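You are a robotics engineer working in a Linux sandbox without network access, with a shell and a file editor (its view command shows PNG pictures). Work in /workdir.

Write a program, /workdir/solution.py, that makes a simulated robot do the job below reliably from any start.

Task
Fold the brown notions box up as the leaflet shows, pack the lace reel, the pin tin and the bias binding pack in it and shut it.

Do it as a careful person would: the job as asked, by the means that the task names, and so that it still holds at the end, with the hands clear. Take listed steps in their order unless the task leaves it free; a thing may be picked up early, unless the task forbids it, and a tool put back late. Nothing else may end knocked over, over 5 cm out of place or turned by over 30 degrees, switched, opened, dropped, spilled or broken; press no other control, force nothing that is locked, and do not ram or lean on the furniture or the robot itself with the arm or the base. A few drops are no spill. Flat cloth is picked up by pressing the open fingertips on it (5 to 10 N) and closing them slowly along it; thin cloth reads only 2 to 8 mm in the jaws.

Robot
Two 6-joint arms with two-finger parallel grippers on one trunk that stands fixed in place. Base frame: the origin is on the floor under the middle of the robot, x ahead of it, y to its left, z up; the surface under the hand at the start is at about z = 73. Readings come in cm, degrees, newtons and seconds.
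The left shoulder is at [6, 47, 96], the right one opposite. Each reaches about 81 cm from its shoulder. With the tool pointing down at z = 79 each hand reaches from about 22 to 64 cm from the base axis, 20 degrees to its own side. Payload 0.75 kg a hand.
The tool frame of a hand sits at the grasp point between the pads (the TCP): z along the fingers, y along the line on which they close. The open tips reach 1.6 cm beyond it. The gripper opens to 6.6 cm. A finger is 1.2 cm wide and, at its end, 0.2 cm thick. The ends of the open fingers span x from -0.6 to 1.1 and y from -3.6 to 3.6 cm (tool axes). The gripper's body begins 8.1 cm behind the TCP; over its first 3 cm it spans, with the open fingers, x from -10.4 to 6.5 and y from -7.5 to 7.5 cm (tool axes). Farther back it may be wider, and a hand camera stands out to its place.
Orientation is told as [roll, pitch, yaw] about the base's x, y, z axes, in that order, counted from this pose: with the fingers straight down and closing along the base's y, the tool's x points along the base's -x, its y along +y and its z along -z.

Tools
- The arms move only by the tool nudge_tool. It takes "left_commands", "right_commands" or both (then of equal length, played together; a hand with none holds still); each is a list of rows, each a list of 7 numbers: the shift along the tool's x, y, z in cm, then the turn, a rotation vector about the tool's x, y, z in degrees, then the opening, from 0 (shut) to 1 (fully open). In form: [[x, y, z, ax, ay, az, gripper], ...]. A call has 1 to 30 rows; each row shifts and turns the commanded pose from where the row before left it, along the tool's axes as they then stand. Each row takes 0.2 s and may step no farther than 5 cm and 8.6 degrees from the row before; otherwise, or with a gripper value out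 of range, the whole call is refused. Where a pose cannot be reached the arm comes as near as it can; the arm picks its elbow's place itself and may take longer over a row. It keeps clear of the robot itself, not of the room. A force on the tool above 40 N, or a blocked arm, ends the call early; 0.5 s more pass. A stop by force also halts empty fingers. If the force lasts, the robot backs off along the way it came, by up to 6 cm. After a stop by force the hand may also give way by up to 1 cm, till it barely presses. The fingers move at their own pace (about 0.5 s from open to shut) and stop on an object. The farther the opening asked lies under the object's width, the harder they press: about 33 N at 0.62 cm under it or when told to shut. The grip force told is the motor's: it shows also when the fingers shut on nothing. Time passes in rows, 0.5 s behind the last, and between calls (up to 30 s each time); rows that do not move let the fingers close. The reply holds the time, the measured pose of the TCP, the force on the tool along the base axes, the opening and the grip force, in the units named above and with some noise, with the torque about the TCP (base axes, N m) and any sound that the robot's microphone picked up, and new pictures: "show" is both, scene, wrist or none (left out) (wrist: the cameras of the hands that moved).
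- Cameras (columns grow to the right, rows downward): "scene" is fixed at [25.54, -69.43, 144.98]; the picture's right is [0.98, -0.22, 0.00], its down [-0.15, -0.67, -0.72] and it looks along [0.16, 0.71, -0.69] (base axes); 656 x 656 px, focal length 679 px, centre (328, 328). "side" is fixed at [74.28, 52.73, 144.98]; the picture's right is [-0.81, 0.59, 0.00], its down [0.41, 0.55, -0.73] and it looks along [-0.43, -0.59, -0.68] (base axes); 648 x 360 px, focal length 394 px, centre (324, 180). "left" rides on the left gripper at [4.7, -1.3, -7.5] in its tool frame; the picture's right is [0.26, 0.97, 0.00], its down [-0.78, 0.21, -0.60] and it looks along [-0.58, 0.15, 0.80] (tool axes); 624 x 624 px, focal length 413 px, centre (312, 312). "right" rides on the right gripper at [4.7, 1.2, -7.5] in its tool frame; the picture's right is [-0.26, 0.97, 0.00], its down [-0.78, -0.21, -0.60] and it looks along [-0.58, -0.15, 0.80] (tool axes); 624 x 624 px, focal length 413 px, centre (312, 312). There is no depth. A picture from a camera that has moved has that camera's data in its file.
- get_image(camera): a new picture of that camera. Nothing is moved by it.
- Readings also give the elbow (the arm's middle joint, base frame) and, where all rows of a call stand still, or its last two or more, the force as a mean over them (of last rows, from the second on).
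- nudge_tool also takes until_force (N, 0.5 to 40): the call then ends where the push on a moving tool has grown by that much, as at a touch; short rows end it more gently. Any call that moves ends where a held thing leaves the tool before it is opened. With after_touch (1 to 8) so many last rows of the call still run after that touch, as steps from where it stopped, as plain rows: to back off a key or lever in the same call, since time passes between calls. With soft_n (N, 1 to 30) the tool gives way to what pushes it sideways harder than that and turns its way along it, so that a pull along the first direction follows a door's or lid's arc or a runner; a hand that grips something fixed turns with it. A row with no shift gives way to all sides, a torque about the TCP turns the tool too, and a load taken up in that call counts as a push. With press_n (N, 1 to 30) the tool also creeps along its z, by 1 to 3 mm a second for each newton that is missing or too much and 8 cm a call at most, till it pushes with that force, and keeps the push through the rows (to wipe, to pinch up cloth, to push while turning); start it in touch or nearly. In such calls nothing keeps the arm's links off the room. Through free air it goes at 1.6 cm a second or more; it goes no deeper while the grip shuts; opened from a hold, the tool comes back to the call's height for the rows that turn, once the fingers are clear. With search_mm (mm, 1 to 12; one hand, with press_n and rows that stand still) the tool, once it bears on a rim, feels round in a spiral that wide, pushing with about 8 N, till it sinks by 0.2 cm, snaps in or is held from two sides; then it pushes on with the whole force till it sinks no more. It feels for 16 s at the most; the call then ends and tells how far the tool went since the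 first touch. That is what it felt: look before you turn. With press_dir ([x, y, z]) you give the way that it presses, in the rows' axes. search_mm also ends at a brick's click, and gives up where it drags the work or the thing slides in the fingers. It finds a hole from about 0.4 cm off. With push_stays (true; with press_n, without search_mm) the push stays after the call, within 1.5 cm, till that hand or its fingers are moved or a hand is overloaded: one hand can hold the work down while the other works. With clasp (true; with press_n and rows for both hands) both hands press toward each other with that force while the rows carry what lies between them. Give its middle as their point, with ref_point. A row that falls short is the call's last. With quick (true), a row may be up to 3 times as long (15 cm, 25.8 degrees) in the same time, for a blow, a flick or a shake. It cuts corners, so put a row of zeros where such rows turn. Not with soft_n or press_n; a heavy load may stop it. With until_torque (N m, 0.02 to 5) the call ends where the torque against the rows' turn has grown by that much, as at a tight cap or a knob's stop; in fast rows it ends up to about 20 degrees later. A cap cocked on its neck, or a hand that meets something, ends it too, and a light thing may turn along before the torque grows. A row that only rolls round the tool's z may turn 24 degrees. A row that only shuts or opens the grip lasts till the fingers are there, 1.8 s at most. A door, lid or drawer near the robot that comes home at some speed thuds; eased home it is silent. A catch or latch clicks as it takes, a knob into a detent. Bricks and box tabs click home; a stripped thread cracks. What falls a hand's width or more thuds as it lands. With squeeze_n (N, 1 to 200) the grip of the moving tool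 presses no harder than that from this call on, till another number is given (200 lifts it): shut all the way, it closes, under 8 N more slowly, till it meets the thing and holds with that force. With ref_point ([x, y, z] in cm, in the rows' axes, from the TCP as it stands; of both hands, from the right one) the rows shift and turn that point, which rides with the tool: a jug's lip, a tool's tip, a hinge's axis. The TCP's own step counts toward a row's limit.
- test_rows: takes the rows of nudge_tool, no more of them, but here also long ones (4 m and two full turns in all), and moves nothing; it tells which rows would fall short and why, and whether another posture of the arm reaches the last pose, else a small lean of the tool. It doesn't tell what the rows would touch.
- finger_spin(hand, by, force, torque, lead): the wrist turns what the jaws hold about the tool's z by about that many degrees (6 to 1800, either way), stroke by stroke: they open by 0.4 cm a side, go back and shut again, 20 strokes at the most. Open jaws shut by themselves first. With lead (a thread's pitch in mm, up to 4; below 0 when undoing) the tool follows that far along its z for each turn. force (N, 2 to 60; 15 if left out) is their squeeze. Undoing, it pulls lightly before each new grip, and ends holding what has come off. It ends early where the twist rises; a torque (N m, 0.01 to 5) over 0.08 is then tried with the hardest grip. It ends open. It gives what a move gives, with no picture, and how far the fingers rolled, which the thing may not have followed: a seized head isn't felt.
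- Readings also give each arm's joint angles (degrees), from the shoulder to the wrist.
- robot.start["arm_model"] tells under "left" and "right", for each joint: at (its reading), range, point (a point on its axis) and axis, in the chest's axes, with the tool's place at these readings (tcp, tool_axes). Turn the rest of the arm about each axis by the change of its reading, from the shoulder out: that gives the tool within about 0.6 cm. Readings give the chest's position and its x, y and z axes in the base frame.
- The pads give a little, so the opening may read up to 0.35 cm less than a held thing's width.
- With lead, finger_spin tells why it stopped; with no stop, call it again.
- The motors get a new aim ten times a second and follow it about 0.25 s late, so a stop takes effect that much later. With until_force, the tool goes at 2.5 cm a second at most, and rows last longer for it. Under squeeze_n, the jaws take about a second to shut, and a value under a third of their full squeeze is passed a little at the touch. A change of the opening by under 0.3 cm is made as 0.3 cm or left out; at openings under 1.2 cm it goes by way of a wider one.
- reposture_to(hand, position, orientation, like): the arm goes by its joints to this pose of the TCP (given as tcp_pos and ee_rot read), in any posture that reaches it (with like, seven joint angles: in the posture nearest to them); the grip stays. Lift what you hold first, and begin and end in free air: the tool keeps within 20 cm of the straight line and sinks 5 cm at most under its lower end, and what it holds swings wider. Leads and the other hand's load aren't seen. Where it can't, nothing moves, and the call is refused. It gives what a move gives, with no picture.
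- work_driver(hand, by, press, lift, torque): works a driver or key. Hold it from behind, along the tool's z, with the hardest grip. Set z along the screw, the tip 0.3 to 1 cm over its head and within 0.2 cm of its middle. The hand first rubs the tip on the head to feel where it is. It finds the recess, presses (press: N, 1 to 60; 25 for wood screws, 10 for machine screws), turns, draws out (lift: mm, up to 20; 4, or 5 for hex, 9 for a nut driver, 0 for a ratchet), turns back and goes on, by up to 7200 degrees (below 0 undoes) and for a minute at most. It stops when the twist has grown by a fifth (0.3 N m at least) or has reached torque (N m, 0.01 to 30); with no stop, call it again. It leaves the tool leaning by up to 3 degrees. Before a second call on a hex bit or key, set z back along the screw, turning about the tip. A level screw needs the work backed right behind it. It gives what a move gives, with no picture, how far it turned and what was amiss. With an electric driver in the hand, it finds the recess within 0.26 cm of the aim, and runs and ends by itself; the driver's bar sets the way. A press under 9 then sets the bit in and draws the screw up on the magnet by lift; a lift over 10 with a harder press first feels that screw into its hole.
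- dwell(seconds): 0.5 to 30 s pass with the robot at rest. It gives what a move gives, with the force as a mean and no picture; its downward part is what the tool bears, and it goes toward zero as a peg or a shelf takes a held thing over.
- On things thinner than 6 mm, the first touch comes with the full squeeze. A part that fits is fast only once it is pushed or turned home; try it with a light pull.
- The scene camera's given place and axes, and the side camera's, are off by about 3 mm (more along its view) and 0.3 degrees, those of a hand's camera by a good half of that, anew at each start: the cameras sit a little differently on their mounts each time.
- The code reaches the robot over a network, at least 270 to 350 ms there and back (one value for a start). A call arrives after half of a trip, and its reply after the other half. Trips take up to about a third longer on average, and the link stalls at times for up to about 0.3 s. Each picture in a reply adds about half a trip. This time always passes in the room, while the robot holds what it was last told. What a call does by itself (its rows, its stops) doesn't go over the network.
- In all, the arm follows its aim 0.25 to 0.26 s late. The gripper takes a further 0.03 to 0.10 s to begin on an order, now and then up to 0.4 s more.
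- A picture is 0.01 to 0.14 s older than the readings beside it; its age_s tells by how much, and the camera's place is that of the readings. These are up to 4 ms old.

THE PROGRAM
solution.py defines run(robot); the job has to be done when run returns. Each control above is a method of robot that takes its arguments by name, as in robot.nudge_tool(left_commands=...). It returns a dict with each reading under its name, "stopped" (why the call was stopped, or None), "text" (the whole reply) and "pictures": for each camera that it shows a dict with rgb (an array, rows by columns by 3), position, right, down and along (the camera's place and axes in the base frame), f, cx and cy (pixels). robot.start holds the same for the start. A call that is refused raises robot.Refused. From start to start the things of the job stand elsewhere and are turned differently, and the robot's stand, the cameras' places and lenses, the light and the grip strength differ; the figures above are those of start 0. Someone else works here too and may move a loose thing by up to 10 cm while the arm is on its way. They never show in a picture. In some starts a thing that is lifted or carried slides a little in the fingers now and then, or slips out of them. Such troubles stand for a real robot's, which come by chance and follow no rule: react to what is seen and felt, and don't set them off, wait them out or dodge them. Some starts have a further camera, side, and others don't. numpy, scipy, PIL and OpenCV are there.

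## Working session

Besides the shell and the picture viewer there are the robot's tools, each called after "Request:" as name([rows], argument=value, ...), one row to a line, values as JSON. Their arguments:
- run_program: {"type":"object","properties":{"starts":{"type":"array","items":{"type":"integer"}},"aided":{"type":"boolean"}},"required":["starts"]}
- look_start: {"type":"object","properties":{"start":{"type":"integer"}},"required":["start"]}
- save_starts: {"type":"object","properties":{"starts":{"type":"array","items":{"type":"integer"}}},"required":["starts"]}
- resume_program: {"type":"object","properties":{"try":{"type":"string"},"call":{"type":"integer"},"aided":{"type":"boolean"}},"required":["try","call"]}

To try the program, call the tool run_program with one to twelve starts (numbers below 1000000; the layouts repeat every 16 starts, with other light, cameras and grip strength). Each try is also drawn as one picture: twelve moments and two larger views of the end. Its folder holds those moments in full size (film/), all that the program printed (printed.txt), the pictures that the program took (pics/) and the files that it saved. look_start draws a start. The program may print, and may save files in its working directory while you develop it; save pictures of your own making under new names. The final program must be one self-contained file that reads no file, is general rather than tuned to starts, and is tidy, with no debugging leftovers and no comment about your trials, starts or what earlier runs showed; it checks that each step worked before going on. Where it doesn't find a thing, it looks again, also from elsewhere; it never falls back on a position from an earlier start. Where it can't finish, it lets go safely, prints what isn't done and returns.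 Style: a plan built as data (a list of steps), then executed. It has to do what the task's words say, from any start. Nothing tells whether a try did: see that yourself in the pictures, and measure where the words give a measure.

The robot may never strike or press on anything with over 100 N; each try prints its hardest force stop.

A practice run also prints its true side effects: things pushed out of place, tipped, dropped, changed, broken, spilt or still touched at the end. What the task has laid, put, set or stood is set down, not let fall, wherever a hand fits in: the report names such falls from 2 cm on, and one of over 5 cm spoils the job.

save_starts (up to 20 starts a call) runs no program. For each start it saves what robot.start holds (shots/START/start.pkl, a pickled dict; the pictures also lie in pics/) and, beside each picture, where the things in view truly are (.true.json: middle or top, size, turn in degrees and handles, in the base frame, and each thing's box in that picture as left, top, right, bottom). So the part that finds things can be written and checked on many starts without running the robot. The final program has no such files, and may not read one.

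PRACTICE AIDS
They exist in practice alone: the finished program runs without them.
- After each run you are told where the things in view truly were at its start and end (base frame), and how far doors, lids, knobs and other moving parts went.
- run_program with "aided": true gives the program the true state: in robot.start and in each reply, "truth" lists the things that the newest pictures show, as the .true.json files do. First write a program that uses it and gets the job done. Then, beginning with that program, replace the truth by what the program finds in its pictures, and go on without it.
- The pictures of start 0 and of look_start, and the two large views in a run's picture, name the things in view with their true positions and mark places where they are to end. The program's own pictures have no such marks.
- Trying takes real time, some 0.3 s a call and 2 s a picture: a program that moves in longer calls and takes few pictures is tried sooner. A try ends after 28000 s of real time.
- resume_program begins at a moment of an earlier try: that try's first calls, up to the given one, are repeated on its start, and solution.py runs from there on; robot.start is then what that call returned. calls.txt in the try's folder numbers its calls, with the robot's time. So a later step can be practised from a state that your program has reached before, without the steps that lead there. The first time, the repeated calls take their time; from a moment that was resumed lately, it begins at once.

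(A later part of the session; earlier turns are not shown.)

```bash
cd /workdir; cat src/72_wall.py src/80_lid.py
```

```text
# ---------------------------------------------------------------------------------- the front wall

WALL = "front wall", "wall top", "inner wall"


def inspect_front(job, *names, **options):
    crease = Crease(job.box, job.front, "front wall")
    look(job, job.front, crease.point(4, 1), *names, axes=crease.axes(0), distance=25, height=85, **options)


def wall_bent(box, *angles):
    return box.bent(dict(zip(WALL, angles)))


def lift_inner_wall(job):
    """Lift the edge of the inner wall off the table, so that it can be taken by its faces."""
    hold_blank(job)
    if job.box["inner wall"] < 3:
        inspect_front(job, "inner wall")
    pinch_up(job, job.front, "inner wall", Crease(job.box, job.front, "inner wall"), job.box["inner wall"])
    inspect_front(job, "inner wall")


def raise_front_wall(job):
    """Take the inner wall by its faces and draw the front wall upright with it."""
    hold_lid(job)
    arm, box = job.front, job.box
    crease, first = Crease(box, arm, "front wall"), box["front wall"]
    depth = take_by_faces(arm, Crease(box, arm, "inner wall"), sum(box[name] for name in WALL), first - 25)

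    def carrying(wall, inner):
        point = wall_bent(box, wall, 5, inner - 5).outside("inner wall", PANELS["inner wall"].length - depth, -SKIN)
        return crease.aim(point, wall + inner - 90)

    arm.go(*(carrying(wall, 65 - wall / 5) for wall in np.linspace(first, 88, 9)[1:]), carrying(88, 47),
           step=1, squeeze_n=200)
    arm.go(carrying(72, 42), carrying(56, 37), carrying(44, 33), step=1)
    let_go(arm)
    job.box = wall_bent(box, sprung_back(84), 0, sprung_back(65))
    inspect_front(job, "front wall", "inner wall", swing=42)


def crease_wall_top(job):
    """Take the inner wall so deep that the jaws hold the wall top too, which keeps them a little
    wider than plain card does, and bend that against the front wall."""
    hold_lid(job)
    arm, box = job.front, job.box
    crease = Crease(box, arm, "front wall")
    first, inner = np.array([box[name] for name in WALL]), box["inner wall"]

    def holding(angles, depth, width=0.0):
        return crease.aim(wall_bent(box, *angles).outside("inner wall", -depth, -0.3), sum(angles) - 90).opened(width)

    arm.travel(holding(first, -5.5, 3), 84)
    for depth in (0.9, 1.2, 1.5):
        arm.go(*[holding(first, depth, 3)] * 2, *[holding(first, depth)] * 5, step=1.2, squeeze_n=200)
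        caught = arm.width > 0.31
        if caught:
            break
    deeper, last = depth - 0.9, (36, sprung_back(73), inner - 6)
    arm.go(holding((34, 40, 20), 0.75 + deeper), *[holding((30, 80, 20), 0.6 + deeper)] * 3, step=0.6)
    arm.go(holding(last, 0.5 + deeper), *[holding(last, 0.5, 3)] * 4, holding(last, -5.5, 3), step=1.2)
    inspect_front(job, *WALL, swing=15, guesses=each_of(WALL, last) if caught else each_of(WALL, last, (36, 4, 48)))


# where the front hand takes the front wall: how far from its middle, and how high the fingertips are
WALL_GRIPS = {"far end": (5.5, 1.0), "middle": (0.0, 0.8)}


def wall_crease(job, where):
    return Crease(job.box, job.front, "front wall", WALL_GRIPS[where][0] * job.way * job.box.across, (-42, 0))


def gripping_wall(job, where, width=1.0):
    crease = wall_crease(job, where)
    return crease.aim(crease.point(0.2, WALL_GRIPS[where][1]), 0, width, OUTER).opened(0)


def lying_on(job, point, depth, width=0.0, force=0.0, lean=70, swing=0, roll=0):
    """The back hand lying low toward the front wall, with the underside of its fingers on a point."""
    axes = leaning(job.box.place[2] - 90 + swing * job.way, lean) @ turn(roll * job.way * UP)
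    underside = [0.6 + 0.33 * depth, np.clip(-20 * axes[2, 1], -1, 1) * (0.2 + 0.43 * depth), -depth]
    return fingertip(point - axes @ underside, axes).opened(width).against(force * UP, point)


def hold_sides(job):
    """Lay the open fingers on both back ears and draw them in and down. That stands both sides upright,
    which takes the front ears out of the inner wall's way, and it holds the box."""
    arm = job.back

    def bearing_down(share, force):
        return lying_on(job, job.box.point("floor", 0, 7.2, 4.95 - 0.8 * share), 4, OPEN - 1.8 * share, force)

    job.holding.pop(arm, None)
    arm.travel(bearing_down(0, 0).raised(1.5), 83)
    arm.go(bearing_down(0, 0), *(bearing_down(share, 3 + 7 * share) for share in np.linspace(0, 1, 5)),
           *[bearing_down(1, HOLD)] * 3, step=0.8, squeeze_n=200)
    job.holding[arm] = "ears"
    job.box = job.box.bent({"left side": 88, "right side": 88})


def roll_inner_wall(job):
    """Roll the inner wall over the ears with one finger, then squeeze both walls together."""
    if job.holding.get(job.back) != "ears":
        hold_blank(job)
    hold_sides(job)
    inspect_front(job, *WALL, "left side", "right side", swing=20)
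    arm, box, crease = job.front, job.box, wall_crease(job, "far end")
    (wall, top, inner), bent = (box[name] for name in WALL), partial(wall_bent, box)
    shift = crease.origin - box.hinge("front wall")[0]

    def pushing(*angles, gap=0.0, roll=-34, inward=0.0):
        point = bent(*angles).outside("inner wall", 3.5, gap) + shift
        return fingertip(point, crease.axes(roll), OPEN, INNER * crease.sense, 0, inward * crease.outward).opened(OPEN)

    def clamping(wall, top, inner, distance, gap, inward, down, squeeze):
        ahead = bent(wall, top, inner).outside("inner wall", distance) + shift
        behind = bent(wall, top, inner).outside("front wall", min(3.5, (ahead - crease.origin)[2]), gap) + shift
        chord = ahead - behind
        axes, width = crease.axes(-atan(chord[2], -chord @ crease.outward)), np.linalg.norm(chord)
        aim = fingertip(behind, axes, width, OUTER * crease.sense, 0, inward * crease.outward + down * UP)
        return aim.opened(max(0, width - 0.12 - squeeze / 53))

    def through(*stages):
        """Each stage: three angles, the inner finger's place, the outer one's gap, push inward and down, squeeze."""
        arm.go(*(clamping(*stage) for pair in zip(stages, stages[1:]) for stage in np.linspace(*pair, 3, endpoint=False)),
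               clamping(*stages[-1]), step=0.6, spin=4)

    arm.travel(pushing(wall, top, inner, gap=1.5).raised(3), 84)
    arm.go(pushing(wall, top, inner, gap=1.5), pushing(max(wall, 48), top + 2, inner + 4, roll=-42, inward=1), step=1)
    upright, passed = (87, top + 4, inner + 10, 3.6, 0, 2.5, 1, 0), (88, 60, 66, 4.0, 0, 2, 3, 0)
    through((60, top + 4, inner + 10, 3.5, 1.6, 2, 0, 0), (62, top + 4, inner + 10, 3.5, 0, 2.5, 0, 0),
            (76, top + 2, inner + 8, 3.5, 0, 3.5, 1, 0), upright)
    job.box = bent(48, max(top + 5, 35), max(inner, 40))  # as it springs back if it is let go from here on
    for _ in range(4):
        through(upright, (88, 54, max(46, inner + 12), 3.8, 0, 2, 3, 0), passed, passed)
        if arm.miss(UP) < 0.5:
            break
        through(passed, upright)
    else:
        raise Trouble("the inner wall does not pass the ears")
    arm.brace(-UP)
    through(passed, (90, 66, 72, 3.9, 0, 3, 1, 0), (90, 68, 86, 3.7, 0, 3, 0, 2))
    shutting = partial(gripping_wall, job, "far end")
    for lower in (0, -0.3, -0.5):
        shut = shutting().shifted(lower * UP)
        arm.go(*(shutting(width).shifted(lower * UP).against(3 * crease.outward).opened(opening)
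                 for width, opening in ((2.8, 2.5), (2.6, 2.3), (2.3, 1.6), (1.9, 1.2), (1.5, 0.8), (1.2, 0.5))),
               *[shut] * 6, squeeze_n=200)
        for _ in range(2):
            if arm.width > 1.0:  # the squeeze sags as the card yields, and a fresh grip restores it
                arm.go(*[shut.opened(arm.width + 0.05)] * 3, *[shut] * 5)
        if arm.width < 1.2:
            break
    else:
        raise Trouble("the inner wall does not close")
    arm.steady = False
    job.box = bent(90, 70, 110).bent({f"{side} {part}": 89 for side in ("left", "right") for part in ("side", "front ear")})
    job.holding[arm] = "far end"


def has_wall(job):
    return job.front in job.holding and 0.6 < job.front.width < 1.3


def seize_wall(job, spot, force, where="middle"):
    """Take the upright front wall, unless the hand has it, bring the box to a spot and hold it down there."""
    arm, place = job.front, job.station(spot)
    if has_wall(job) and stands_at(job, place, 2) and job.back not in job.holding:
        return arm.go(*[arm.aim().against(force * UP)] * 2)
    if not has_wall(job):
        job.holding.pop(arm, None)
        look(job, arm, job.box.point("floor", 0, -4), distance=24, height=84)
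        aim = gripping_wall(job, where)
        arm.travel(aim.opened(4), 84)
        arm.go(*[aim] * 5, squeeze_n=200)
        if not 0.6 < arm.width < 1.3:
            raise Trouble("the front wall is not between the fingers")
        job.holding[arm] = where
    if job.holding.pop(job.back, None):
        job.back.rise(82)
        job.back.go(job.back.aim().shifted(10 * job.box.backward - 7 * X + 2 * UP))
    free, job.box = arm.aim().free(), job.box.moved(place)
    aim = gripping_wall(job, job.holding[arm])
    arm.go(free, aim, aim, *[aim.against(force * UP)] * 2, step=1.5)
    job.box = job.box.moved(place + (arm.pose().position - aim.position) * [1, 1, 0])
    if not has_wall(job):
        raise Trouble("the front wall has slipped from the hand")


def release_wall(job):
    arm, aim = job.front, job.front.aim().free()
    if job.holding.pop(arm, None):
        arm.steady = False
        arm.go(aim, *[aim.opened(3)] * 3, aim.opened(3).raised(6), squeeze_n=200)


def can_press_harder(arm):
    """Whether the force reading is still well under the limit at which the robot stops."""
    return np.linalg.norm(arm.reading("ft_force")) < 28.5


def press_wall_top(job):
    """While the front hand squeezes the walls, press the wall top down until the tabs click into their slots.
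    Where a moderate push is not enough, the front hand drags the inner wall down too."""
    arm, holder, clamp = job.back, job.front, job.front.aim()

    def pressing(height, force=0.0):
        point = job.box.point("floor", -6 * job.way, -6.3, 5.15 + height)
        return lying_on(job, point, 1.4, 0, force, 58.5, 7, -35)

    arm.travel(pressing(5).shifted(6 * job.box.backward).opened(OPEN), 84)
    see(job, [arm.picture()])
    arm.go(*[arm.aim().opened(0)] * 2, pressing(4), pressing(4), pressing(1), pressing(0.3), step=1.5)
    arm.brace(-UP)
    holder.go(*[clamp] * 4, squeeze_n=11)
    for hand, force in ((arm, 10), (arm, 15), (arm, 19), (holder, 13), (holder, 19), (arm, 23), (holder, 24),
                        (arm, 26), (holder, 29), (holder, 33)):
        if not job.clicks and can_press_harder(hand):
            hand.go(*[pressing(-0.1, force) if hand is arm else clamp.against(force * UP)] * 3)
    level = clamp.shifted(min(0, (holder.pose().position - clamp.position)[2]) * UP).free()
    holder.go(level, *[level.opened(2.5 if job.clicks else 0)] * 5)
    arm.steady = False
    arm.go(pressing(0), pressing(4.5), pressing(4.5), pressing(6).shifted(8 * job.box.backward))


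def lock_tabs(job):
    if job.box["front wall"] < 78:
        roll_inner_wall(job)
    if not job.clicks:
        seize_wall(job, LID_STATION, 5, "far end")
        press_wall_top(job)
    release_wall(job)
    if job.clicks:
        job.box = wall_bent(job.box, 89.5, 87, 92)
    else:
        rest(job, job.back)
        inspect_front(job, *WALL, swing=20, guesses=each_of(WALL, (90, 74, 105), (70, 50, 70), (48, 42, 58)))


def seat_tabs(job):
    """Press the wall top level with the edge of the shut fingertips, which takes the tabs fully home."""
    arm = job.front
    rest(job, job.back)
    look(job, arm, job.box.point("floor", 0, -3), distance=24)

    def pressing(height, force=0.0):
        return fingertip(job.box.point("floor", 0, -6.35, 5 + height), leaning(job.box.place[2] + 90, -2), force=force * UP)

    arm.travel(pressing(1.5))
    arm.home_in(pressing(0.7))
    for force in (8, 16, 21, 25, 28):
        if can_press_harder(arm):
            arm.go(*[pressing(0, force)] * 3)
    arm.go(pressing(0), pressing(3))
    job.box = wall_bent(job.box, 89.5, 90, 89)
    job.creased.add("wall top")


# ---------------------------------------------------------------------------------- back wall, wings and flap

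TAPER = 18.0  # the angle between the side of a finger and its axis


def square_ear(job, name):
    hold_lid(job)
    sweep_ear(job, job.front, name)
    job.creased.add(name)
    look(job, job.front, job.box.outside(name, 3), name, distance=24)


def inspect_lid(job, *names, swing=35):
    arm, point = job.back, job.box.outside("lid", 8)
    look(job, arm, point, *names, axes=arm_axes(arm, point, 10), distance=27, height=HIGH, swing=swing)


def raise_back_wall(job):
    """Tip the box forward so that the lid leaves the table, get under the lid and push the back wall upright."""
    seize_wall(job, LID_STATION, 0)
    arm, box, grip = job.back, job.box, job.front.aim()
    pivot, axes = box.point("floor", 0, -7.05, -SKIN), leaning(box.place[2] - 90, 55)

    def tipped(angle):
        rotation = turn(box.across * angle)
        return grip._replace(position=pivot + rotation @ (grip.position - pivot), axes=rotation @ grip.axes)

    def lifting(wall, lid=0.0, gap=0.0):
        return fingertip(box.bent({"back wall": wall, "lid": lid}).outside("flap", 2, gap), axes, corner=-0.6).opened(3)

    first = box["back wall"]
    under, tilt = lifting(max(18, first - 10)), max(0, 18 - first)
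    arm.travel(under.shifted(6 * box.backward), 82 if first < 10 else HIGH)
    job.front.go(tipped(tilt / 2), tipped(tilt))
    arm.go(under)
    job.link.move({arm: [lifting(32), lifting(40), lifting(48)],
                   job.front: [tipped(tilt * 0.6), tipped(0), tipped(0).against(8 * UP)]}, step=1.5)
    arm.go(*(lifting(wall, 8) for wall in range(50, 91, 10)), *[lifting(90, 14)] * 2,
           *map(lifting, range(85, 34, -10)), lifting(35, gap=1.5), lifting(35, gap=1.5).shifted(7 * box.backward), step=1.8)
    job.box = box.bent({"back wall": sprung_back(86)})
    inspect_lid(job, "back wall", "lid", swing=45)


class Wing:
    """The back hand at work on a wing of the raised lid, with one edge of its fingers along the crease."""

    def __init__(self, box, name):
        self.origin = box.point("lid", PANELS[name].hinge[0], 20.4)
        self.outward, self.up, self.along = box.hinge(name)[1], box.normal("lid"), -box.frame("lid")[0][:, 1]

    def ray(self, angle):
        return self.outward * cos(angle) + self.up * sin(angle)

    def aim(self, angle, distance, taper, sense, width):
        axes = tool_axes(self.along * cos(taper) + self.ray(angle) * sin(taper), sense * self.ray(angle + 90))
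        return fingertip(self.origin + distance * self.ray(angle), axes).opened(width)

    def holding(self, sense, angle, width=0.0):
        return self.aim(angle, 2.7, -TAPER, sense, width)

    def pinching(self, sense, angle, play=0.0):
        """The jaws across the wing and the lid, both from outside."""
        half, lead = 90 - angle / 2, np.interp(angle, (60, 90), (0, 0.4))
        return self.aim(180 - half, 3.1 * cos(half) - 0.63 + lead, TAPER, sense, 6.2 * sin(half) + 0.3 + play)

    def drawn_back(self, aim):
        return aim.shifted(-10 * self.along)


def easier_sense(arm, plan):
    """Which way round the jaws go through a plan with the least twist of the wrist."""
    senses = [sense for sense in (1, -1) if arm.reaches(plan(sense), twist=145)]
    if not senses:
        raise Trouble(f"the work is out of the {arm.name} hand's reach")
    return min(senses, key=lambda sense: max(abs(arm.inverse(*aim[:2])[5]) for aim in plan(sense)))


def turn_wing(job, arm, name):
    """Take a wing by its faces and turn it past upright."""
    wing, angles = Wing(job.box, name), np.linspace(job.box[name], 116, 16)
    holding = partial(wing.holding, easier_sense(arm, lambda sense: [wing.holding(sense, angle) for angle in angles]))
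    arm.travel(wing.drawn_back(holding(angles[0], 4)), HIGH)
    arm.go(*[holding(angles[0], 4)] * 2, *[holding(angles[0])] * 4, *map(holding, angles), holding(angles[-1]),
           spin=8, squeeze_n=200)
    arm.go(*map(holding, np.linspace(angles[-1], 62, 8)), *[holding(62, 2.5)] * 3, wing.drawn_back(holding(62, 2.5)), spin=8)
    job.box = job.box.bent({name: sprung_back(angles[-1] - 3)})


def flatten_wing(job, arm, name):
    """Squeeze a half raised wing nearly flat on to the lid, so that it springs back to about square.
    The squeeze pushes the lid sideways, which the front hand braces for."""
    wing, angles = Wing(job.box, name), np.linspace(job.box[name], 163 if job.box[name] < 75 else 180, 18)
    pinching = partial(wing.pinching, easier_sense(arm, lambda sense: [wing.pinching(sense, angle) for angle in angles]))
    grip = job.front.aim()
    arm.travel(wing.drawn_back(pinching(angles[0]).opened(OPEN)), HIGH)
    arm.go(*[pinching(angles[0]).opened(OPEN)] * 2)
    job.front.go(grip._replace(load=grip.load + grip.against(-2 * wing.outward, wing.origin).load))
    arm.go(*(pinching(angle, -0.2) for angle in angles), *[pinching(angles[-1], -0.2)] * 3, squeeze_n=200)
    arm.go(*map(pinching, np.linspace(158, 85, 11)), *[pinching(85, 1.6)] * 2, wing.drawn_back(pinching(85, 1.6)))
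    job.front.go(grip)
    job.box = job.box.bent({name: 92})


def fold_wing(job, name):
    if job.troubled:
        release_wall(job)
    seize_wall(job, NEAR_WING_STATION if job.box.hinge(name)[1][0] < 0 else LID_STATION, 16)
    (turn_wing if job.box[name] < 48 else flatten_wing)(job, job.back, name)
    inspect_lid(job, "back wall", "lid", name, swing=40)


def fold_flap(job):
    """Take the flap by its faces and bend it square; half sprung back, it will hold the shut lid."""
    seize_wall(job, LID_STATION, 8)
    arm, box = job.back, job.box
    wall, first = box["back wall"], box["flap"]

    def holding(share, flap, width=0.0):
        bent = box.bent({"back wall": wall + share * (20 - box["lid"] - wall), "flap": flap})
        axes = tool_axes(-bent.frame("flap")[0][:, 1], sense * bent.normal("flap"))
        return fingertip(bent.outside("flap", 1.6, -SKIN), axes).opened(width)

    sense = -job.way
    start, last = holding(0, first, 4), holding(0.2, 48, 2.5)
    arm.travel(start.shifted(-6 * start.axes[:, 2]), HIGH)
    arm.go(start, start, *[holding(0, first)] * 4,
           *(holding(share, first + share * (96 - first)) for share in np.linspace(0, 1, 13)), holding(1, 96), spin=8, squeeze_n=200)
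    arm.go(*(holding(0.2 + 0.8 * share, 50 + 46 * share) for share in np.linspace(1, 0, 7)), *[last] * 3,
           last.shifted(-5 * last.axes[:, 2]), spin=8)
    job.box = box.bent({"flap": sprung_back(94)})
    inspect_lid(job, "back wall", "lid", "flap", swing=40)
```

```bash
cd /workdir; cat src/85_shut.py src/dev_log.py dev/ld.py dev/col.py
```

```text
# ---------------------------------------------------------------------------------- packing and shutting

def inspect_inside(job, arm, *names):
    """Look down into the box and note where the named goods lie on its floor."""
    point = job.box.point("floor", 0, 0)
    rest(job, job.other(arm))
    view = look(job, arm, point + 5 * heading(bearing(arm, point)), distance=30, height=HIGH)
    for name in names:
        place = spot_packed(GOODS[name], view, job.box)
        if place is not None:
            job.packed[name] = place
            job.goods.pop(name, None)


def stand_box(job):
    rest(job, job.back)
    seize_wall(job, LAST_STATION, 0)
    release_wall(job)
    inspect_inside(job, job.front)


def is_ready(job):
    return not job.holding and stands_at(job, job.station(LAST_STATION), 2)


def pack(job, name):
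    """Take a thing from the table, or from where it has fallen in the box, and set it in its place."""
    if not is_ready(job):
        stand_box(job)
    for arm in job.arms:
        if name not in job.goods and name not in job.packed:
            inspect_inside(job, arm, name)
    if name in job.packed:
        if is_packed(job, name):
            return
        grasp = choose_grasp(job, name)
        rest(job, job.other(grasp.arm))
        grasp.arm.travel(gripping(grasp).raised(7), HIGH)
        del job.packed[name]
        take(job, grasp)
    else:
        pick_up(job, name, True)
    job.placed.discard(name)
    goal = in_slot(job.grasp, job.box)
    if goal.skew or goal.lean > 15 or not feasible(goal):
        return park(job)
    from_behind = (job.grasp.foot - job.box.point("floor", 0, 7)) @ job.box.backward > 0
    set_down(job, goal, job.box.outside("flap", 4)[2] + 3 if from_behind else TABLE + 8)
    job.placed.add(name)
    inspect_inside(job, goal.arm, name, *job.packed)


def is_packed(job, name):
    """Whether a thing was seen in the box, and either lies where it was set or cannot be taken again."""
    if name not in job.packed:
        return False
    off = np.linalg.norm(job.packed[name][:2] - job.box.point("floor", *GOODS[name].slot)[:2])
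    return name in job.placed and off < 1.2 or choose_grasp(job, name) is None


class Shutting:
    """The aims of both hands while they shut the lid."""

    def __init__(self, job):
        self.box, self.front, self.back = job.box, job.front, job.back

    def anchor(self, v, height=0.0, force=0.0):
        """The front hand, lying low, with its open fingers on the wall top."""
        return fingertip(self.box.point("floor", 0, v, 4.85 + height), leaning(self.box.place[2] + 90, 63),
                         corner=0.6, force=force * UP).opened(4)

    def on_lid(self, wall, lid, lean, distance, gap, width, rear, force):
        axes = leaning(self.box.place[2] - 90, lean) @ turn(-90 * self.back.side * UP)
        point = self.box.bent({"back wall": wall, "lid": lid}).outside("lid", distance, gap)
        return fingertip(point, axes, width, rear * np.sign(axes[:, 1] @ self.box.backward), force=force)

    def raising(self, wall, lid, gap=0.2, force=0.0):
        """The back hand with its upper finger behind the lid; it opens and slides down as the lid bends."""
        distance, width = np.interp(lid, (0, 12, 36), (10.5, 9.5, 7.3)), np.interp(lid, (2, 24), (0, OPEN))
        slope = max(0, 63 - wall - lid)
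        push = -force * self.box.bent({"back wall": wall, "lid": lid}).normal("lid")
        return self.on_lid(wall, lid, min(50, 176 - wall - lid), distance, gap + 2.3 * sin(slope) / cos(slope),
                           width, -1, push)

    def lowering(self, lid, down=0.0, forward=0.0, gap=0.0):
        """The back hand with both open fingertips on the lid; the rear one, by the hinge, holds the box down."""
        return self.on_lid(90, lid, 90 - lid, 0.5, gap, OPEN, 1, down * UP + forward * self.box.backward)

    def tucking(self, lid, flap, force=0.0, gap=0.0):
        """The front hand with the back of its shut fingers against the edge of the flap."""
        box = self.box.bent({"back wall": 90, "lid": lid, "flap": flap})
        edge, slope = box.outside("flap", 3.9), np.clip(lid + flap - 165, -20, 5)
        drop = min(2, edge[2] - TABLE - 6.1)
        tip = edge - drop * UP + (drop * sin(slope) / cos(slope) - 0.2 - gap) * box.backward
        axes = leaning(box.place[2] + 90, slope + 23 + 0.7 * (lid - 64)) @ turn(-90 * self.front.side * UP)
        return fingertip(tip, axes).against(-force * (cos(slope + 20) * box.backward + sin(slope + 20) * UP), edge)


def raise_lid(job):
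    """While the front hand holds the box, push the back wall upright and the lid forward."""
    front, back = job.front, job.back
    rest(job, front)
    inspect_lid(job, "back wall", "lid", "flap", swing=20)
    inspect_inside(job, front)
    aims, wall, lid = Shutting(job), job.box["back wall"], job.box["lid"]
    front.travel(aims.anchor(-6, 3), 84)
    front.go(aims.anchor(-6, 0.5), aims.anchor(-6), aims.anchor(-6, force=16), step=1)
    start = aims.raising(wall, lid, 1.2)
    back.travel(start.shifted(-6 * start.axes[:, 2]), HIGH)
    job.box = job.box.bent({"back wall": 48, "lid": 40})
    back.go(start, *(aims.raising(angle, lid, force=1) for angle in np.linspace(wall + 5, 90, 7)),
            *(aims.raising(90, angle, force=2) for angle in np.linspace(lid, max(lid, 36), 4)))
    for _ in range(3):
        back.go(aims.lowering(45, 2, 2), aims.lowering(53, 2, 2), aims.lowering(61, 3, 2))
        if back.miss(-job.box.backward) < 0.45:
            break
        back.go(aims.lowering(45, gap=0.6).shifted(0.5 * job.box.backward))


def tuck_flap(job):
    """While the back hand holds the box down and lowers the lid, bend the flap in behind the front wall."""
    front, back, aims, flap = job.front, job.back, Shutting(job), job.box["flap"]
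    back.go(aims.lowering(61, 9, 3))
    front.go(aims.anchor(-6), aims.anchor(-6.2, 0.6), aims.anchor(-9, 0.6), aims.anchor(-13, 1))
    back.go(aims.lowering(64, 9, 3))
    front.go(aims.anchor(-14, 2.5))
    front.travel(aims.tucking(64, flap, gap=3.5), TABLE + 6)
    front.go(*[aims.tucking(64, flap, gap=0.7)] * 4)

    def through(*stages):
        """Each stage: lid, flap and push for the front hand; lid and forward push for the back hand."""
        job.link.move({front: [aims.tucking(*stage[:3]) for stage in stages],
                       back: [aims.lowering(stage[3], 3 * stage[4], stage[4]) for stage in stages]}, step=0.35)

    through((64, flap + 6, 1.5, 64, 3), (64, 70, 3.5, 64, 4), (64, 85, 5.5, 64, 5), (64, 100, 6.3, 64, 5),
            (65, 106, 6.3, 65, 5))
    if front.miss(-job.box.backward) > 0.5:
        raise Trouble("the flap does not bend far enough")
    if front.miss(unit(job.box.backward + UP)) > 0.9:
        raise Trouble("the fingers have missed the edge of the flap")
    through((69, 106, 6.3, 70, 5), (72, 105, 6.3, 76, 5))
    job.link.move({front: [aims.tucking(72, 105, gap=0.5), aims.tucking(72, 105, gap=5).raised(0.6)],
                   back: [aims.lowering(77, 15, 3), aims.lowering(78, 15, 2)]})
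    if back.miss(UP) > 0.45:
        raise Trouble("the lid does not go down")


def leave_lid(job):
    """Draw the back hand off backward, so that a lid that has not caught can rise freely."""
    lid = 90 - np.degrees(np.arccos(-job.back.aim().axes[2, 2]))
    aims = [Shutting(job).lowering(angle, gap=0.7) for angle in np.linspace(lid, 45, 4)]
    job.back.go(*aims, aims[-1].shifted(11 * job.box.backward + 5 * UP))


def shut_lid(job):
    """Tuck the flap in, unless it is in already, and press the lid home."""
    if job.box["lid"] > 20:
        rest(job, *job.arms)
        inspect_shut(job)
        if is_shut(job):
            return
    back, ajar = job.back, job.box["back wall"] > 75
    if ajar:
        rest(job, job.front)
        back.travel(Shutting(job).lowering(78, gap=3), HIGH)
        back.go(Shutting(job).lowering(78), step=1)
    else:
        if not is_ready(job):
            stand_box(job)
        raise_lid(job)
    try:
        if not ajar:
            tuck_flap(job)
        back.go(*(Shutting(job).lowering(angle, 15, (92 - angle) / 7) for angle in (80, 85, 92)), step=1)
    finally:
        leave_lid(job)
    rest(job, back)
    inspect_shut(job)


def inspect_shut(job):
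    """Look from the front, where a lid that stands ajar or has sprung open shows best."""
    guesses = each_of(("back wall", "lid", "flap"), (89, 92, 87), (87, 78, 95), (48, 40, 52), (42, 10, 48))
    view = look(job, job.front, job.box.point("floor", 0, 0, 4), "lid", guesses=guesses,
                axes=leaning(job.box.place[2] + 90, 25), distance=30, height=HIGH, swing=15)
    top = np.array([job.box.point("floor", u, v, 4.9) for u, v in grid(span(7, 0.5), span(5, 0.5))])
    if is_shut(job) and sum(view.sample(colour, top)[0].sum() for colour in ("red", "purple")) > 12:
        job.box = job.box.bent(guesses[2])


def is_shut(job):
    return job.box["back wall"] > 80 and job.box["back wall"] + job.box["lid"] > 175


# ---- development only
import pickle, time, sys, base64, zlib, traceback
np.set_printoptions(precision=2, suppress=True, linewidth=220)
SHORT={'left side':'LS','right side':'RS','left front ear':'LF','right front ear':'RF','left back ear':'LB','right back ear':'RB','front wall':'FW','wall top':'WT','inner wall':'IW','back wall':'BW','lid':'LID','left wing':'LW','right wing':'RW','flap':'FL'}
class Dev: loud=False; n=0; truth={}; log=None; tag=''; now={}; job=None; states={}; last={}; gauge=None; watch=None; low=9; keys='FW WT IW RF LF RS LS'; step=0; start=None; stop=None; seen={}
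_print=print
def print(*a,**k):
    with open('log.txt','a') as f: _print(*a,**k,file=f)
    if Dev.loud or (a and str(a[0]).startswith(('Not done','The box is','stop at'))): _print(*[str(x)[:400 if Dev.loud else 90] for x in a],**k)
_call=Link.call
def call(self,control,**kw):
    Dev.n+=1
    try: r=_call(self,control,**kw)
    except Trouble: Dev.n-=1; raise
    if control!='get_image' and Dev.job:
        with open('trace.txt','a') as f:
            for a in self.arms:
                if f'{a.name}_commands' in kw or kw.get('hand')==a.name:
                    P,A=a.pose(),a.aim(); f.write(f"{Dev.n} {Dev.tag[:14]} {a.name[0]} rows={len(kw.get(a.name+'_commands',[]))} pn={kw.get('press_n','')} tip={(P.position+TIP*P.axes[:,2]).round(2)} off={(P.position-A.position).round(2)} rot={turn_of(P.axes@A.axes.T).round(1)} F={np.array(a.reading('ft_force')).round(0)} w={a.width} g={a.reading('gripper_force')} {(r['stopped'] or '')[:40]} {r.get('heard') or ''}\n")
    ex=[l for l in r['text'].split('\n') if l.startswith(('stopped','heard')) or 'out of reach' in l] if control!='test_rows' else []
    ex=[e[:110] for e in ex if 'left the tool' not in e or Dev.tag.startswith(('get','pack'))]
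    if ex: print(f'   #{Dev.n}',*ex)
    if r.get('pictures'):
        t=r.get('truth') or []
        t=t.get('things',t) if isinstance(t,dict) else t
        Dev.now={x['name'].replace('brown notions box','').strip().replace('lid flap','flap').replace('lid wing','wing') or 'box':x for x in t if x['name']!='lid'}; Dev.truth.update(Dev.now); Dev.seen.update(Dev.now)
        if Dev.log is None: Dev.log=open('log.pkl','wb')
        j=Dev.job
        pickle.dump(dict(n=Dev.n,tag=Dev.tag,rd={k:v for k,v in self.readings.items() if k not in('pictures','truth','text')},pics={k:{a:b for a,b in p.items() if a!='rgb'} for k,p in r['pictures'].items()},truth=Dev.now,errors=[a.errors for a in self.arms],shift=[a.camera_shift for a in self.arms],box=(j.box.place,j.box.angles) if j and j.box else None),Dev.log); Dev.log.flush()
    if control=='nudge_tool' and Dev.watch and Dev.tag.startswith(Dev.watch):
        A=[a for a in self.arms if f'{a.name}_commands' in kw]; b=Dev.job.box; ax,o=b.frame(); t=''
        for a in A:
            p,R,w,_=a.pose(); T=[ax.T@(p+R@[0,f*w/2,TIP]-o) for f in(-1,1)]
            if T[0][2]<Dev.low and Dev.job.holding.get(a) not in('flap','lid'): t+=f" {a.name[0]} {T[0].round(1)}{T[1].round(1) if w>.6 else ''} F={np.array(a.reading('ft_force')).round(0)} g={a.reading('gripper_force'):.0f}"
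        if t: show(Dev.job,t,Dev.keys)
    return r
Link.call=call
def compare(job,tag=''):
    b=job.box; T=Dev.seen; Dev.seen={}; d=''
    if b is None: return
    if 'box' in T:
        d=b.place-[*T['box']['centre'][:2],T['box']['yaw']]; d[2]=(d[2]+90)%180-90; d=d.round(1)
    o=[]
    for k,s in SHORT.items():
        t=T[k].get('now') if k in T else None; bad=t is not None and abs(t-b[k])>3.5
        if bad or abs(b[k]-Dev.last.get(k,0))>3: o.append(f'{s}={b[k]:.0f}'+(f'/{t:.0f}' if t is not None else '')+'!'*int(bad)); Dev.last[k]=b[k]
    print(f"{tag} #{Dev.n} t={job.link.readings['time_s']:.0f}",b.place.round(1),d,*o)
def peek(job,cam,tag=''):
    job.link.call('get_image',camera=cam); print('   peek',tag,Dev.n,*(f"{s}={Dev.now[k]['now']:.0f}" for k,s in SHORT.items() if k in Dev.now and abs(Dev.now[k]['now']-job.box[k])>2.5),Dev.now.get('box',{}).get('centre'),Dev.now.get('box',{}).get('yaw'))
def snapshot(job):
    A=[{k:v for k,v in a.__dict__.items() if k!='link'} for a in job.arms]
    J={k:v for k,v in job.__dict__.items() if k not in('link','arms','holding','box','grasp')}
    return dict(sounds=job.link.sounds,n=Dev.n,step=Dev.tag,arms=A,job=J,box=job.box and (job.box.place,job.box.angles),holding={a.name:v for a,v in job.holding.items()},model={k:job.link.readings[k] for k in('arm_model','chest position')},cams=list(job.link.robot.start['pictures']))
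class Stop(Exception): pass
_carry=carry_out
def carry_out(job,step):
    if Dev.stop and step.title.startswith(Dev.stop): raise Stop
    def act(job):
        Dev.tag=step.title; Dev.states[Dev.n]=pickle.dumps(snapshot(job)); pickle.dump(Dev.states,open('states.pkl','wb')); n=Dev.n
        try: step.action(job)
        finally: compare(job,f'{n}:{step.title[:26]}')
    return _carry(job,step._replace(action=act))
class Resumed:
    def __init__(s,r,S): s._r=r; s.start={**r.start,**S['model'],'pictures':dict.fromkeys(S['cams'])}
    def __getattr__(s,k): return getattr(s._r,k)
def make_job(robot):
    if not Dev.start: job=Dev.job=Job(robot); return job,0
    S=pickle.loads(zlib.decompress(base64.b64decode(Dev.start))); job=Dev.job=Job(Resumed(robot,S)); Dev.n=S['n']
    for a,d in zip(job.arms,S['arms']): a.__dict__.update(d)
    S['job'].pop('clicks',0); job.link.sounds=S.get('sounds',''); job.__dict__.update(S['job']); job.packed=dict(job.packed); job.box=S['box'] and Box(*S['box']); job.holding={a:S['holding'][a.name].replace('front wall','far end') for a in job.arms if a.name in S['holding']}
    if job.box: Dev.last=dict(job.box.angles)
    S['step']=Dev.step or S['step']
    return job,[s.title.startswith(S['step']) for s in PLAN].index(True)
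def run(robot):
    job,first=make_job(robot)
    try: execute(job,PLAN[first:])
    except Stop: Dev.states[Dev.n]=pickle.dumps(dict(snapshot(job),step=[s.title for s in PLAN if s.title.startswith(Dev.stop or Dev.tag)][0])); pickle.dump(Dev.states,open('states.pkl','wb')); print('stop at',Dev.n)
def show(job,tag='',keys='FW WT IW RF LF RS LS BW LID',cam='scene'):
    job.link.call('get_image',camera=cam); N={SHORT[k]:v for k,v in Dev.now.items() if k in SHORT}; b=Dev.now.get('box',{})
    print(' ',Dev.n,*(f"{s}={N[s]['now']:.1f}" for s in keys.split() if s in N),*b.get('centre',()),tag)
import sys,pickle,json,glob,os,time; sys.path.insert(0,'.'); sys.path.insert(0,'dev')
from lib import *
from t1 import draw,sheet
from t2 import Fake
np.set_printoptions(precision=2,suppress=True,linewidth=220)
def folder(run):
    return run if os.path.isdir(run) else sorted(glob.glob(f'runs/{int(run.split("_")[0]):03d}_start'+(run.split('_')[1] if '_' in run else '*')))[0]
def load(run):
    d=folder(run); out=[]; f=open(d+'/log.pkl','rb')
    while True:
        try: out.append(pickle.load(f))
        except Exception: break
    for e,fn in zip(out,[p for p in sorted(glob.glob(d+'/pics/*.png'),key=lambda p:int(os.path.basename(p).split('_')[0]))][-len(out):]): e['file']=fn
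    return d,out
def view(d,e,errors=None):
    job=Job(Fake(0)); job.link.readings.update(e['rd'])
    for a,x in zip(job.arms,errors if errors is not None else e['errors']): a.errors=x
    for a,x in zip(job.arms,e.get('shift',[])): a.camera_shift=x
    (k,p),=e['pics'].items(); fn=e['file']; assert k in fn
    rgb=cv2.imread(fn)[...,::-1].copy()
    return View(dict(p,rgb=rgb),{'left':job.arms[0],'right':job.arms[1]}.get(k))
def tbox(e,base=None):
    t=e['truth']; return {k:t[k]['now'] for k in PANELS if k in t and 'now' in t[k]}
from ld import *
for d in sorted(glob.glob('runs/128_*')+glob.glob('runs/121_*')+glob.glob('runs/11[23]_*')):
    d,L=load(d); R={'table':[],'box':[]}
    for e in L:
        t=e['truth'].get('lace reel')
        if not t or list(e['pics'])[0] not in('left','right') or not e['tag'].startswith(('find the goods','get','pack','shut')): continue
        v=view(d,e); c=np.array(t['centre']); c=c+[0,0,0.9]
        ring=np.array([c+1.6*heading(a) for a in range(0,360,20)])
        cells=v.cells(v.project(ring,v.camera())); ok=v.shows(cells)
        if ok.sum()<14 or np.linalg.norm(v.camera().position-c)>40: continue
        px=np.median(v.rgb[cells][ok].astype(float),0)
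        tb=np.median(v.rgb[v.colours['table']&(v.fingers==0)].astype(float),0)
        if c[2]>74.95:
            b=Box(*e['box']); pts=np.array([b.point('floor',u,w,0.15) for u,w in grid(span(8,.5),span(6,.5))]); cc=v.cells(v.project(pts,v.camera())); m=v.shows(cc)&v.colours['card'][cc]
            fl=v.rgb[cc][m].astype(float); q=np.percentile(fl[:,2]/fl[:,0],[10,50,70])
            R['box'].append([px[2]/px[0],px[0],*q])
        else: R['table'].append([px[2]/px[0],px[0],tb[2]/tb[0],tb[1]/tb[0]])
    T,B=np.array(R['table']),np.array(R['box'])
    print(d[5:],'T',len(T),T.min(0)[:2] if len(T) else '',np.median(T,0) if len(T) else '','B',len(B),B.min(0)[:2] if len(B) else '',np.median(B,0) if len(B) else '', (B[:,0]-B[:,3]).min().round(2) if len(B) else '')
```

```bash
cd /workdir; time python3 dev/col.py 2>&1 | tail -50; grep -n "near side" runs/128_start52/log.txt | head -30; grep -n "near side" runs/128_start61/log.txt | head -30
```

```text
112_start0 T 5 [  0.85 203.5 ] [  0.86 218.     1.35   1.33] B 5 [  0.6 111.5] [  0.9  147.     0.56   0.62   0.64] -0.02
112_start10 T 1 [  0.78 183.5 ] [  0.78 183.5    1.27   1.27] B 0   
112_start11 T 3 [  1. 235.] [  1.04 245.     1.74   1.51] B 5 [  0.71 195.5 ] [  1.   240.5    0.62   0.73   0.76] 0.02
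112_start12 T 0   B 0   
112_start13 T 2 [  1.  254.5] [  1.   254.75   1.59   1.4 ] B 5 [  0.67 165.  ] [  0.96 220.5    0.52   0.7    0.76] 0.03
112_start2 T 5 [  0.92 217.5 ] [  0.94 227.     1.45   1.35] B 5 [ 0.68 95.  ] [  0.9  155.5    0.57   0.64   0.67] 0.03
112_start3 T 2 [  1. 240.] [  1.01 247.5    1.68   1.49] B 0   
112_start8 T 1 [  0.93 247.  ] [  0.93 247.     1.27   1.29] B 0   
113_start1 T 2 [  1.01 251.  ] [  1.01 252.     1.69   1.51] B 5 [  0.75 244.  ] [  1.   255.     0.65   0.75   0.78] 0.02
113_start10 T 2 [  0.78 184.  ] [  0.79 218.25   1.26   1.28] B 5 [  0.76 164.5 ] [  0.82 183.     0.51   0.6    0.62] 0.2
113_start12 T 2 [  1.02 192.  ] [  1.02 205.     1.68   1.47] B 5 [  0.73 205.  ] [  0.99 225.5    0.65   0.76   0.78] 0.01
113_start3 T 3 [  1. 240.] [  1.02 245.     1.68   1.49] B 5 [  0.73 184.5 ] [  1.   247.     0.63   0.75   0.77] 0.02
113_start4 T 2 [  1. 254.] [  1.   254.5    1.44   1.37] B 5 [  0.63 227.  ] [  0.96 248.     0.57   0.67   0.69] 0.0
113_start5 T 5 [  0.84 180.  ] [  0.87 188.5    1.44   1.42] B 5 [  0.7 147. ] [  1.   167.     0.59   0.74   0.78] 0.0
113_start6 T 4 [  0.85 224.  ] [  0.86 225.     1.33   1.36] B 5 [  0.57 108.  ] [  0.83 147.5    0.53   0.58   0.61] -0.01
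113_start8 T 3 [  0.94 248.  ] [  0.97 253.5    1.36   1.3 ] B 7 [  0.64 129.  ] [  0.89 168.5    0.51   0.59   0.65] 0.03
121_start14 T 4 [  1.  254.5] [  1.   255.     1.58   1.4 ] B 5 [  0.74 244.5 ] [  1.   255.     0.57   0.74   0.8 ] 0.02
121_start15 T 7 [  1.  217.5] [  1.01 230.     1.71   1.47] B 5 [  0.74 226.  ] [  0.99 237.     0.62   0.77   0.79] 0.0
121_start22 T 6 [  0.94 190.  ] [  0.94 193.75   1.59   1.41] B 5 [  0.83 177.5 ] [  0.94 203.     0.68   0.76   0.79] 0.04
121_start26 T 1 [  1.03 164.5 ] [  1.03 164.5    1.72   1.53] B 0   
121_start32 T 5 [  1.01 224.  ] [  1.04 242.     1.51   1.36] B 5 [  0.67 211.  ] [  0.98 234.     0.52   0.69   0.74] 0.01
121_start43 T 3 [  1. 255.] [  1.   255.     1.47   1.38] B 11 [  0.69 198.  ] [  0.91 228.5    0.58   0.67   0.7 ] 0.01
121_start7 T 2 [  1.01 253.  ] [  1.01 253.     1.74   1.5 ] B 7 [  0.71 250.5 ] [  1.   255.     0.61   0.74   0.76] 0.0
121_start9 T 4 [  1.02 235.  ] [  1.03 240.     1.69   1.48] B 5 [  0.79 219.  ] [  1.   239.     0.69   0.8    0.82] 0.01
128_start48 T 5 [  0.92 218.  ] [  0.93 250.5    1.48   1.39] B 5 [  0.67 119.5 ] [  0.96 127.5    0.63   0.68   0.69] -0.01
128_start49 T 2 [  1.  254.5] [  1.   254.75   1.51   1.38] B 5 [  0.78 246.  ] [  1.   254.5    0.57   0.73   0.77] 0.05
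128_start50 T 5 [  0.85 230.5 ] [  0.9  246.     1.34   1.36] B 5 [  0.63 146.5 ] [  0.88 205.     0.54   0.62   0.66] 0.01
128_start51 T 7 [  1. 234.] [  1.   240.     1.61   1.44] B 5 [  0.72 227.5 ] [  0.99 244.     0.6    0.73   0.76] 0.01
128_start52 T 2 [  0.96 254.  ] [  0.96 254.5    1.51   1.41] B 5 [  0.71 226.  ] [  0.98 241.     0.63   0.71   0.72] 0.0
128_start53 T 5 [  0.85 174.  ] [  0.95 201.5    1.57   1.45] B 5 [  0.63 162.5 ] [  0.9  176.5    0.54   0.67   0.69] 0.01
128_start54 T 5 [  0.93 195.  ] [  0.93 199.     1.52   1.4 ] B 5 [  0.71 120.  ] [  0.9  129.     0.61   0.65   0.67] -0.01
128_start56 T 3 [  0.88 221.  ] [  0.88 221.     1.42   1.34] B 5 [  0.62 123.5 ] [  0.86 134.5    0.53   0.63   0.65] 0.01
128_start60 T 13 [  0.69 224.5 ] [  0.69 242.     1.09   1.18] B 5 [  0.75 210.5 ] [  0.8  248.5    0.58   0.7    0.74] 0.03
128_start61 T 2 [  1. 255.] [  1.   255.     1.64   1.45] B 5 [  0.58 104.  ] [  0.87 154.5    0.57   0.62   0.65] -0.01
6:103:fold the near side up #122 t=204 [ 38.6 -14.5   0.5] [-0.2 -0.6 -1.5] LS=15/0!
7:122:fold the near side up #133 t=225 [ 38.8 -14.6   0.9] [-0.2 -0.7 -1.1] LS=15/0!
8:133:fold the near side up #144 t=246 [ 39.1 -14.5   1.4] [-0.2 -0.6 -0.6] LS=15/0!
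9:144:fold the near side up #155 t=266 [ 39.4 -14.4   1.9] [-0.2 -0.6 -1.1] LS=15/0!
10:155:fold the near side up #166 t=287 [ 39.7 -14.4   2.5] [-0.2 -0.7 -1.5] LS=14/0!
11:166:fold the near side up #177 t=308 [ 40.2 -14.3   3.5] [-0.1 -0.7 -0.5] LS=6/0!
12:177:fold the near side up #208 t=358 [ 39.4 -14.4   1.7] [-0.1 -0.6 -1.3]
13:208:fold the near side up #224 t=386 [ 39.6 -14.4   2.1] [-0.1 -0.7 -0.9] LS=22/20
14:224:fold the near side up #236 t=408 [ 40.6 -14.2   4.3] [-0.2 -0.7 -0.7] LS=30/29
15:236:fold the near side up #266 t=459 [ 37.8 -14.6  -1.4] [-0.1 -0.6 -1.4] LS=69/68
16:266:fold the near side up #274 t=475 [ 38.  -14.6  -1. ] [-0.1 -0.7 -1. ] LS=81/80 LF=-6/-6 LB=-7/-6
8:124:fold the near side up #142 t=246 [ 38.3 -14.2  -1.4] [-0.3  0.3  0.6]
9:142:fold the near side up #155 t=268 [ 38.4 -14.2  -1.3] [-0.3  0.3  0.7]
10:155:fold the near side up #168 t=290 [ 38.4 -14.2  -1.2] [-0.3  0.4 -0.2] LS=4/0!
11:168:fold the near side up #179 t=310 [ 38.4 -14.3  -1.2] [-0.3  0.3 -0.2] LS=4/0!
12:179:fold the near side up #190 t=330 [ 38.5 -14.2  -1.2] [-0.3  0.4 -0.2] LS=4/0!
13:190:fold the near side up #201 t=351 [ 38.5 -14.3  -1.1] [-0.3  0.3 -0.1] LS=9/5!
14:201:fold the near side up #212 t=370 [ 38.6 -14.3  -1. ] [-0.3  0.3 -0. ] LS=24/23
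15:212:fold the near side up #223 t=391 [ 38.6 -14.3  -0.9] [-0.3  0.3  0.1] LS=33/33
16:223:fold the near side up #230 t=408 [ 39.3 -14.3   0.4] [-0.2  0.3  0.4] LS=64/64
17:230:fold the near side up #238 t=424 [ 39.5 -14.2   0.8] [-0.3  0.4  0.8] LS=80/79 LF=-6/-6 LB=-6/-6
real	0m12.523s
user	0m11.857s
sys	0m0.585s
```

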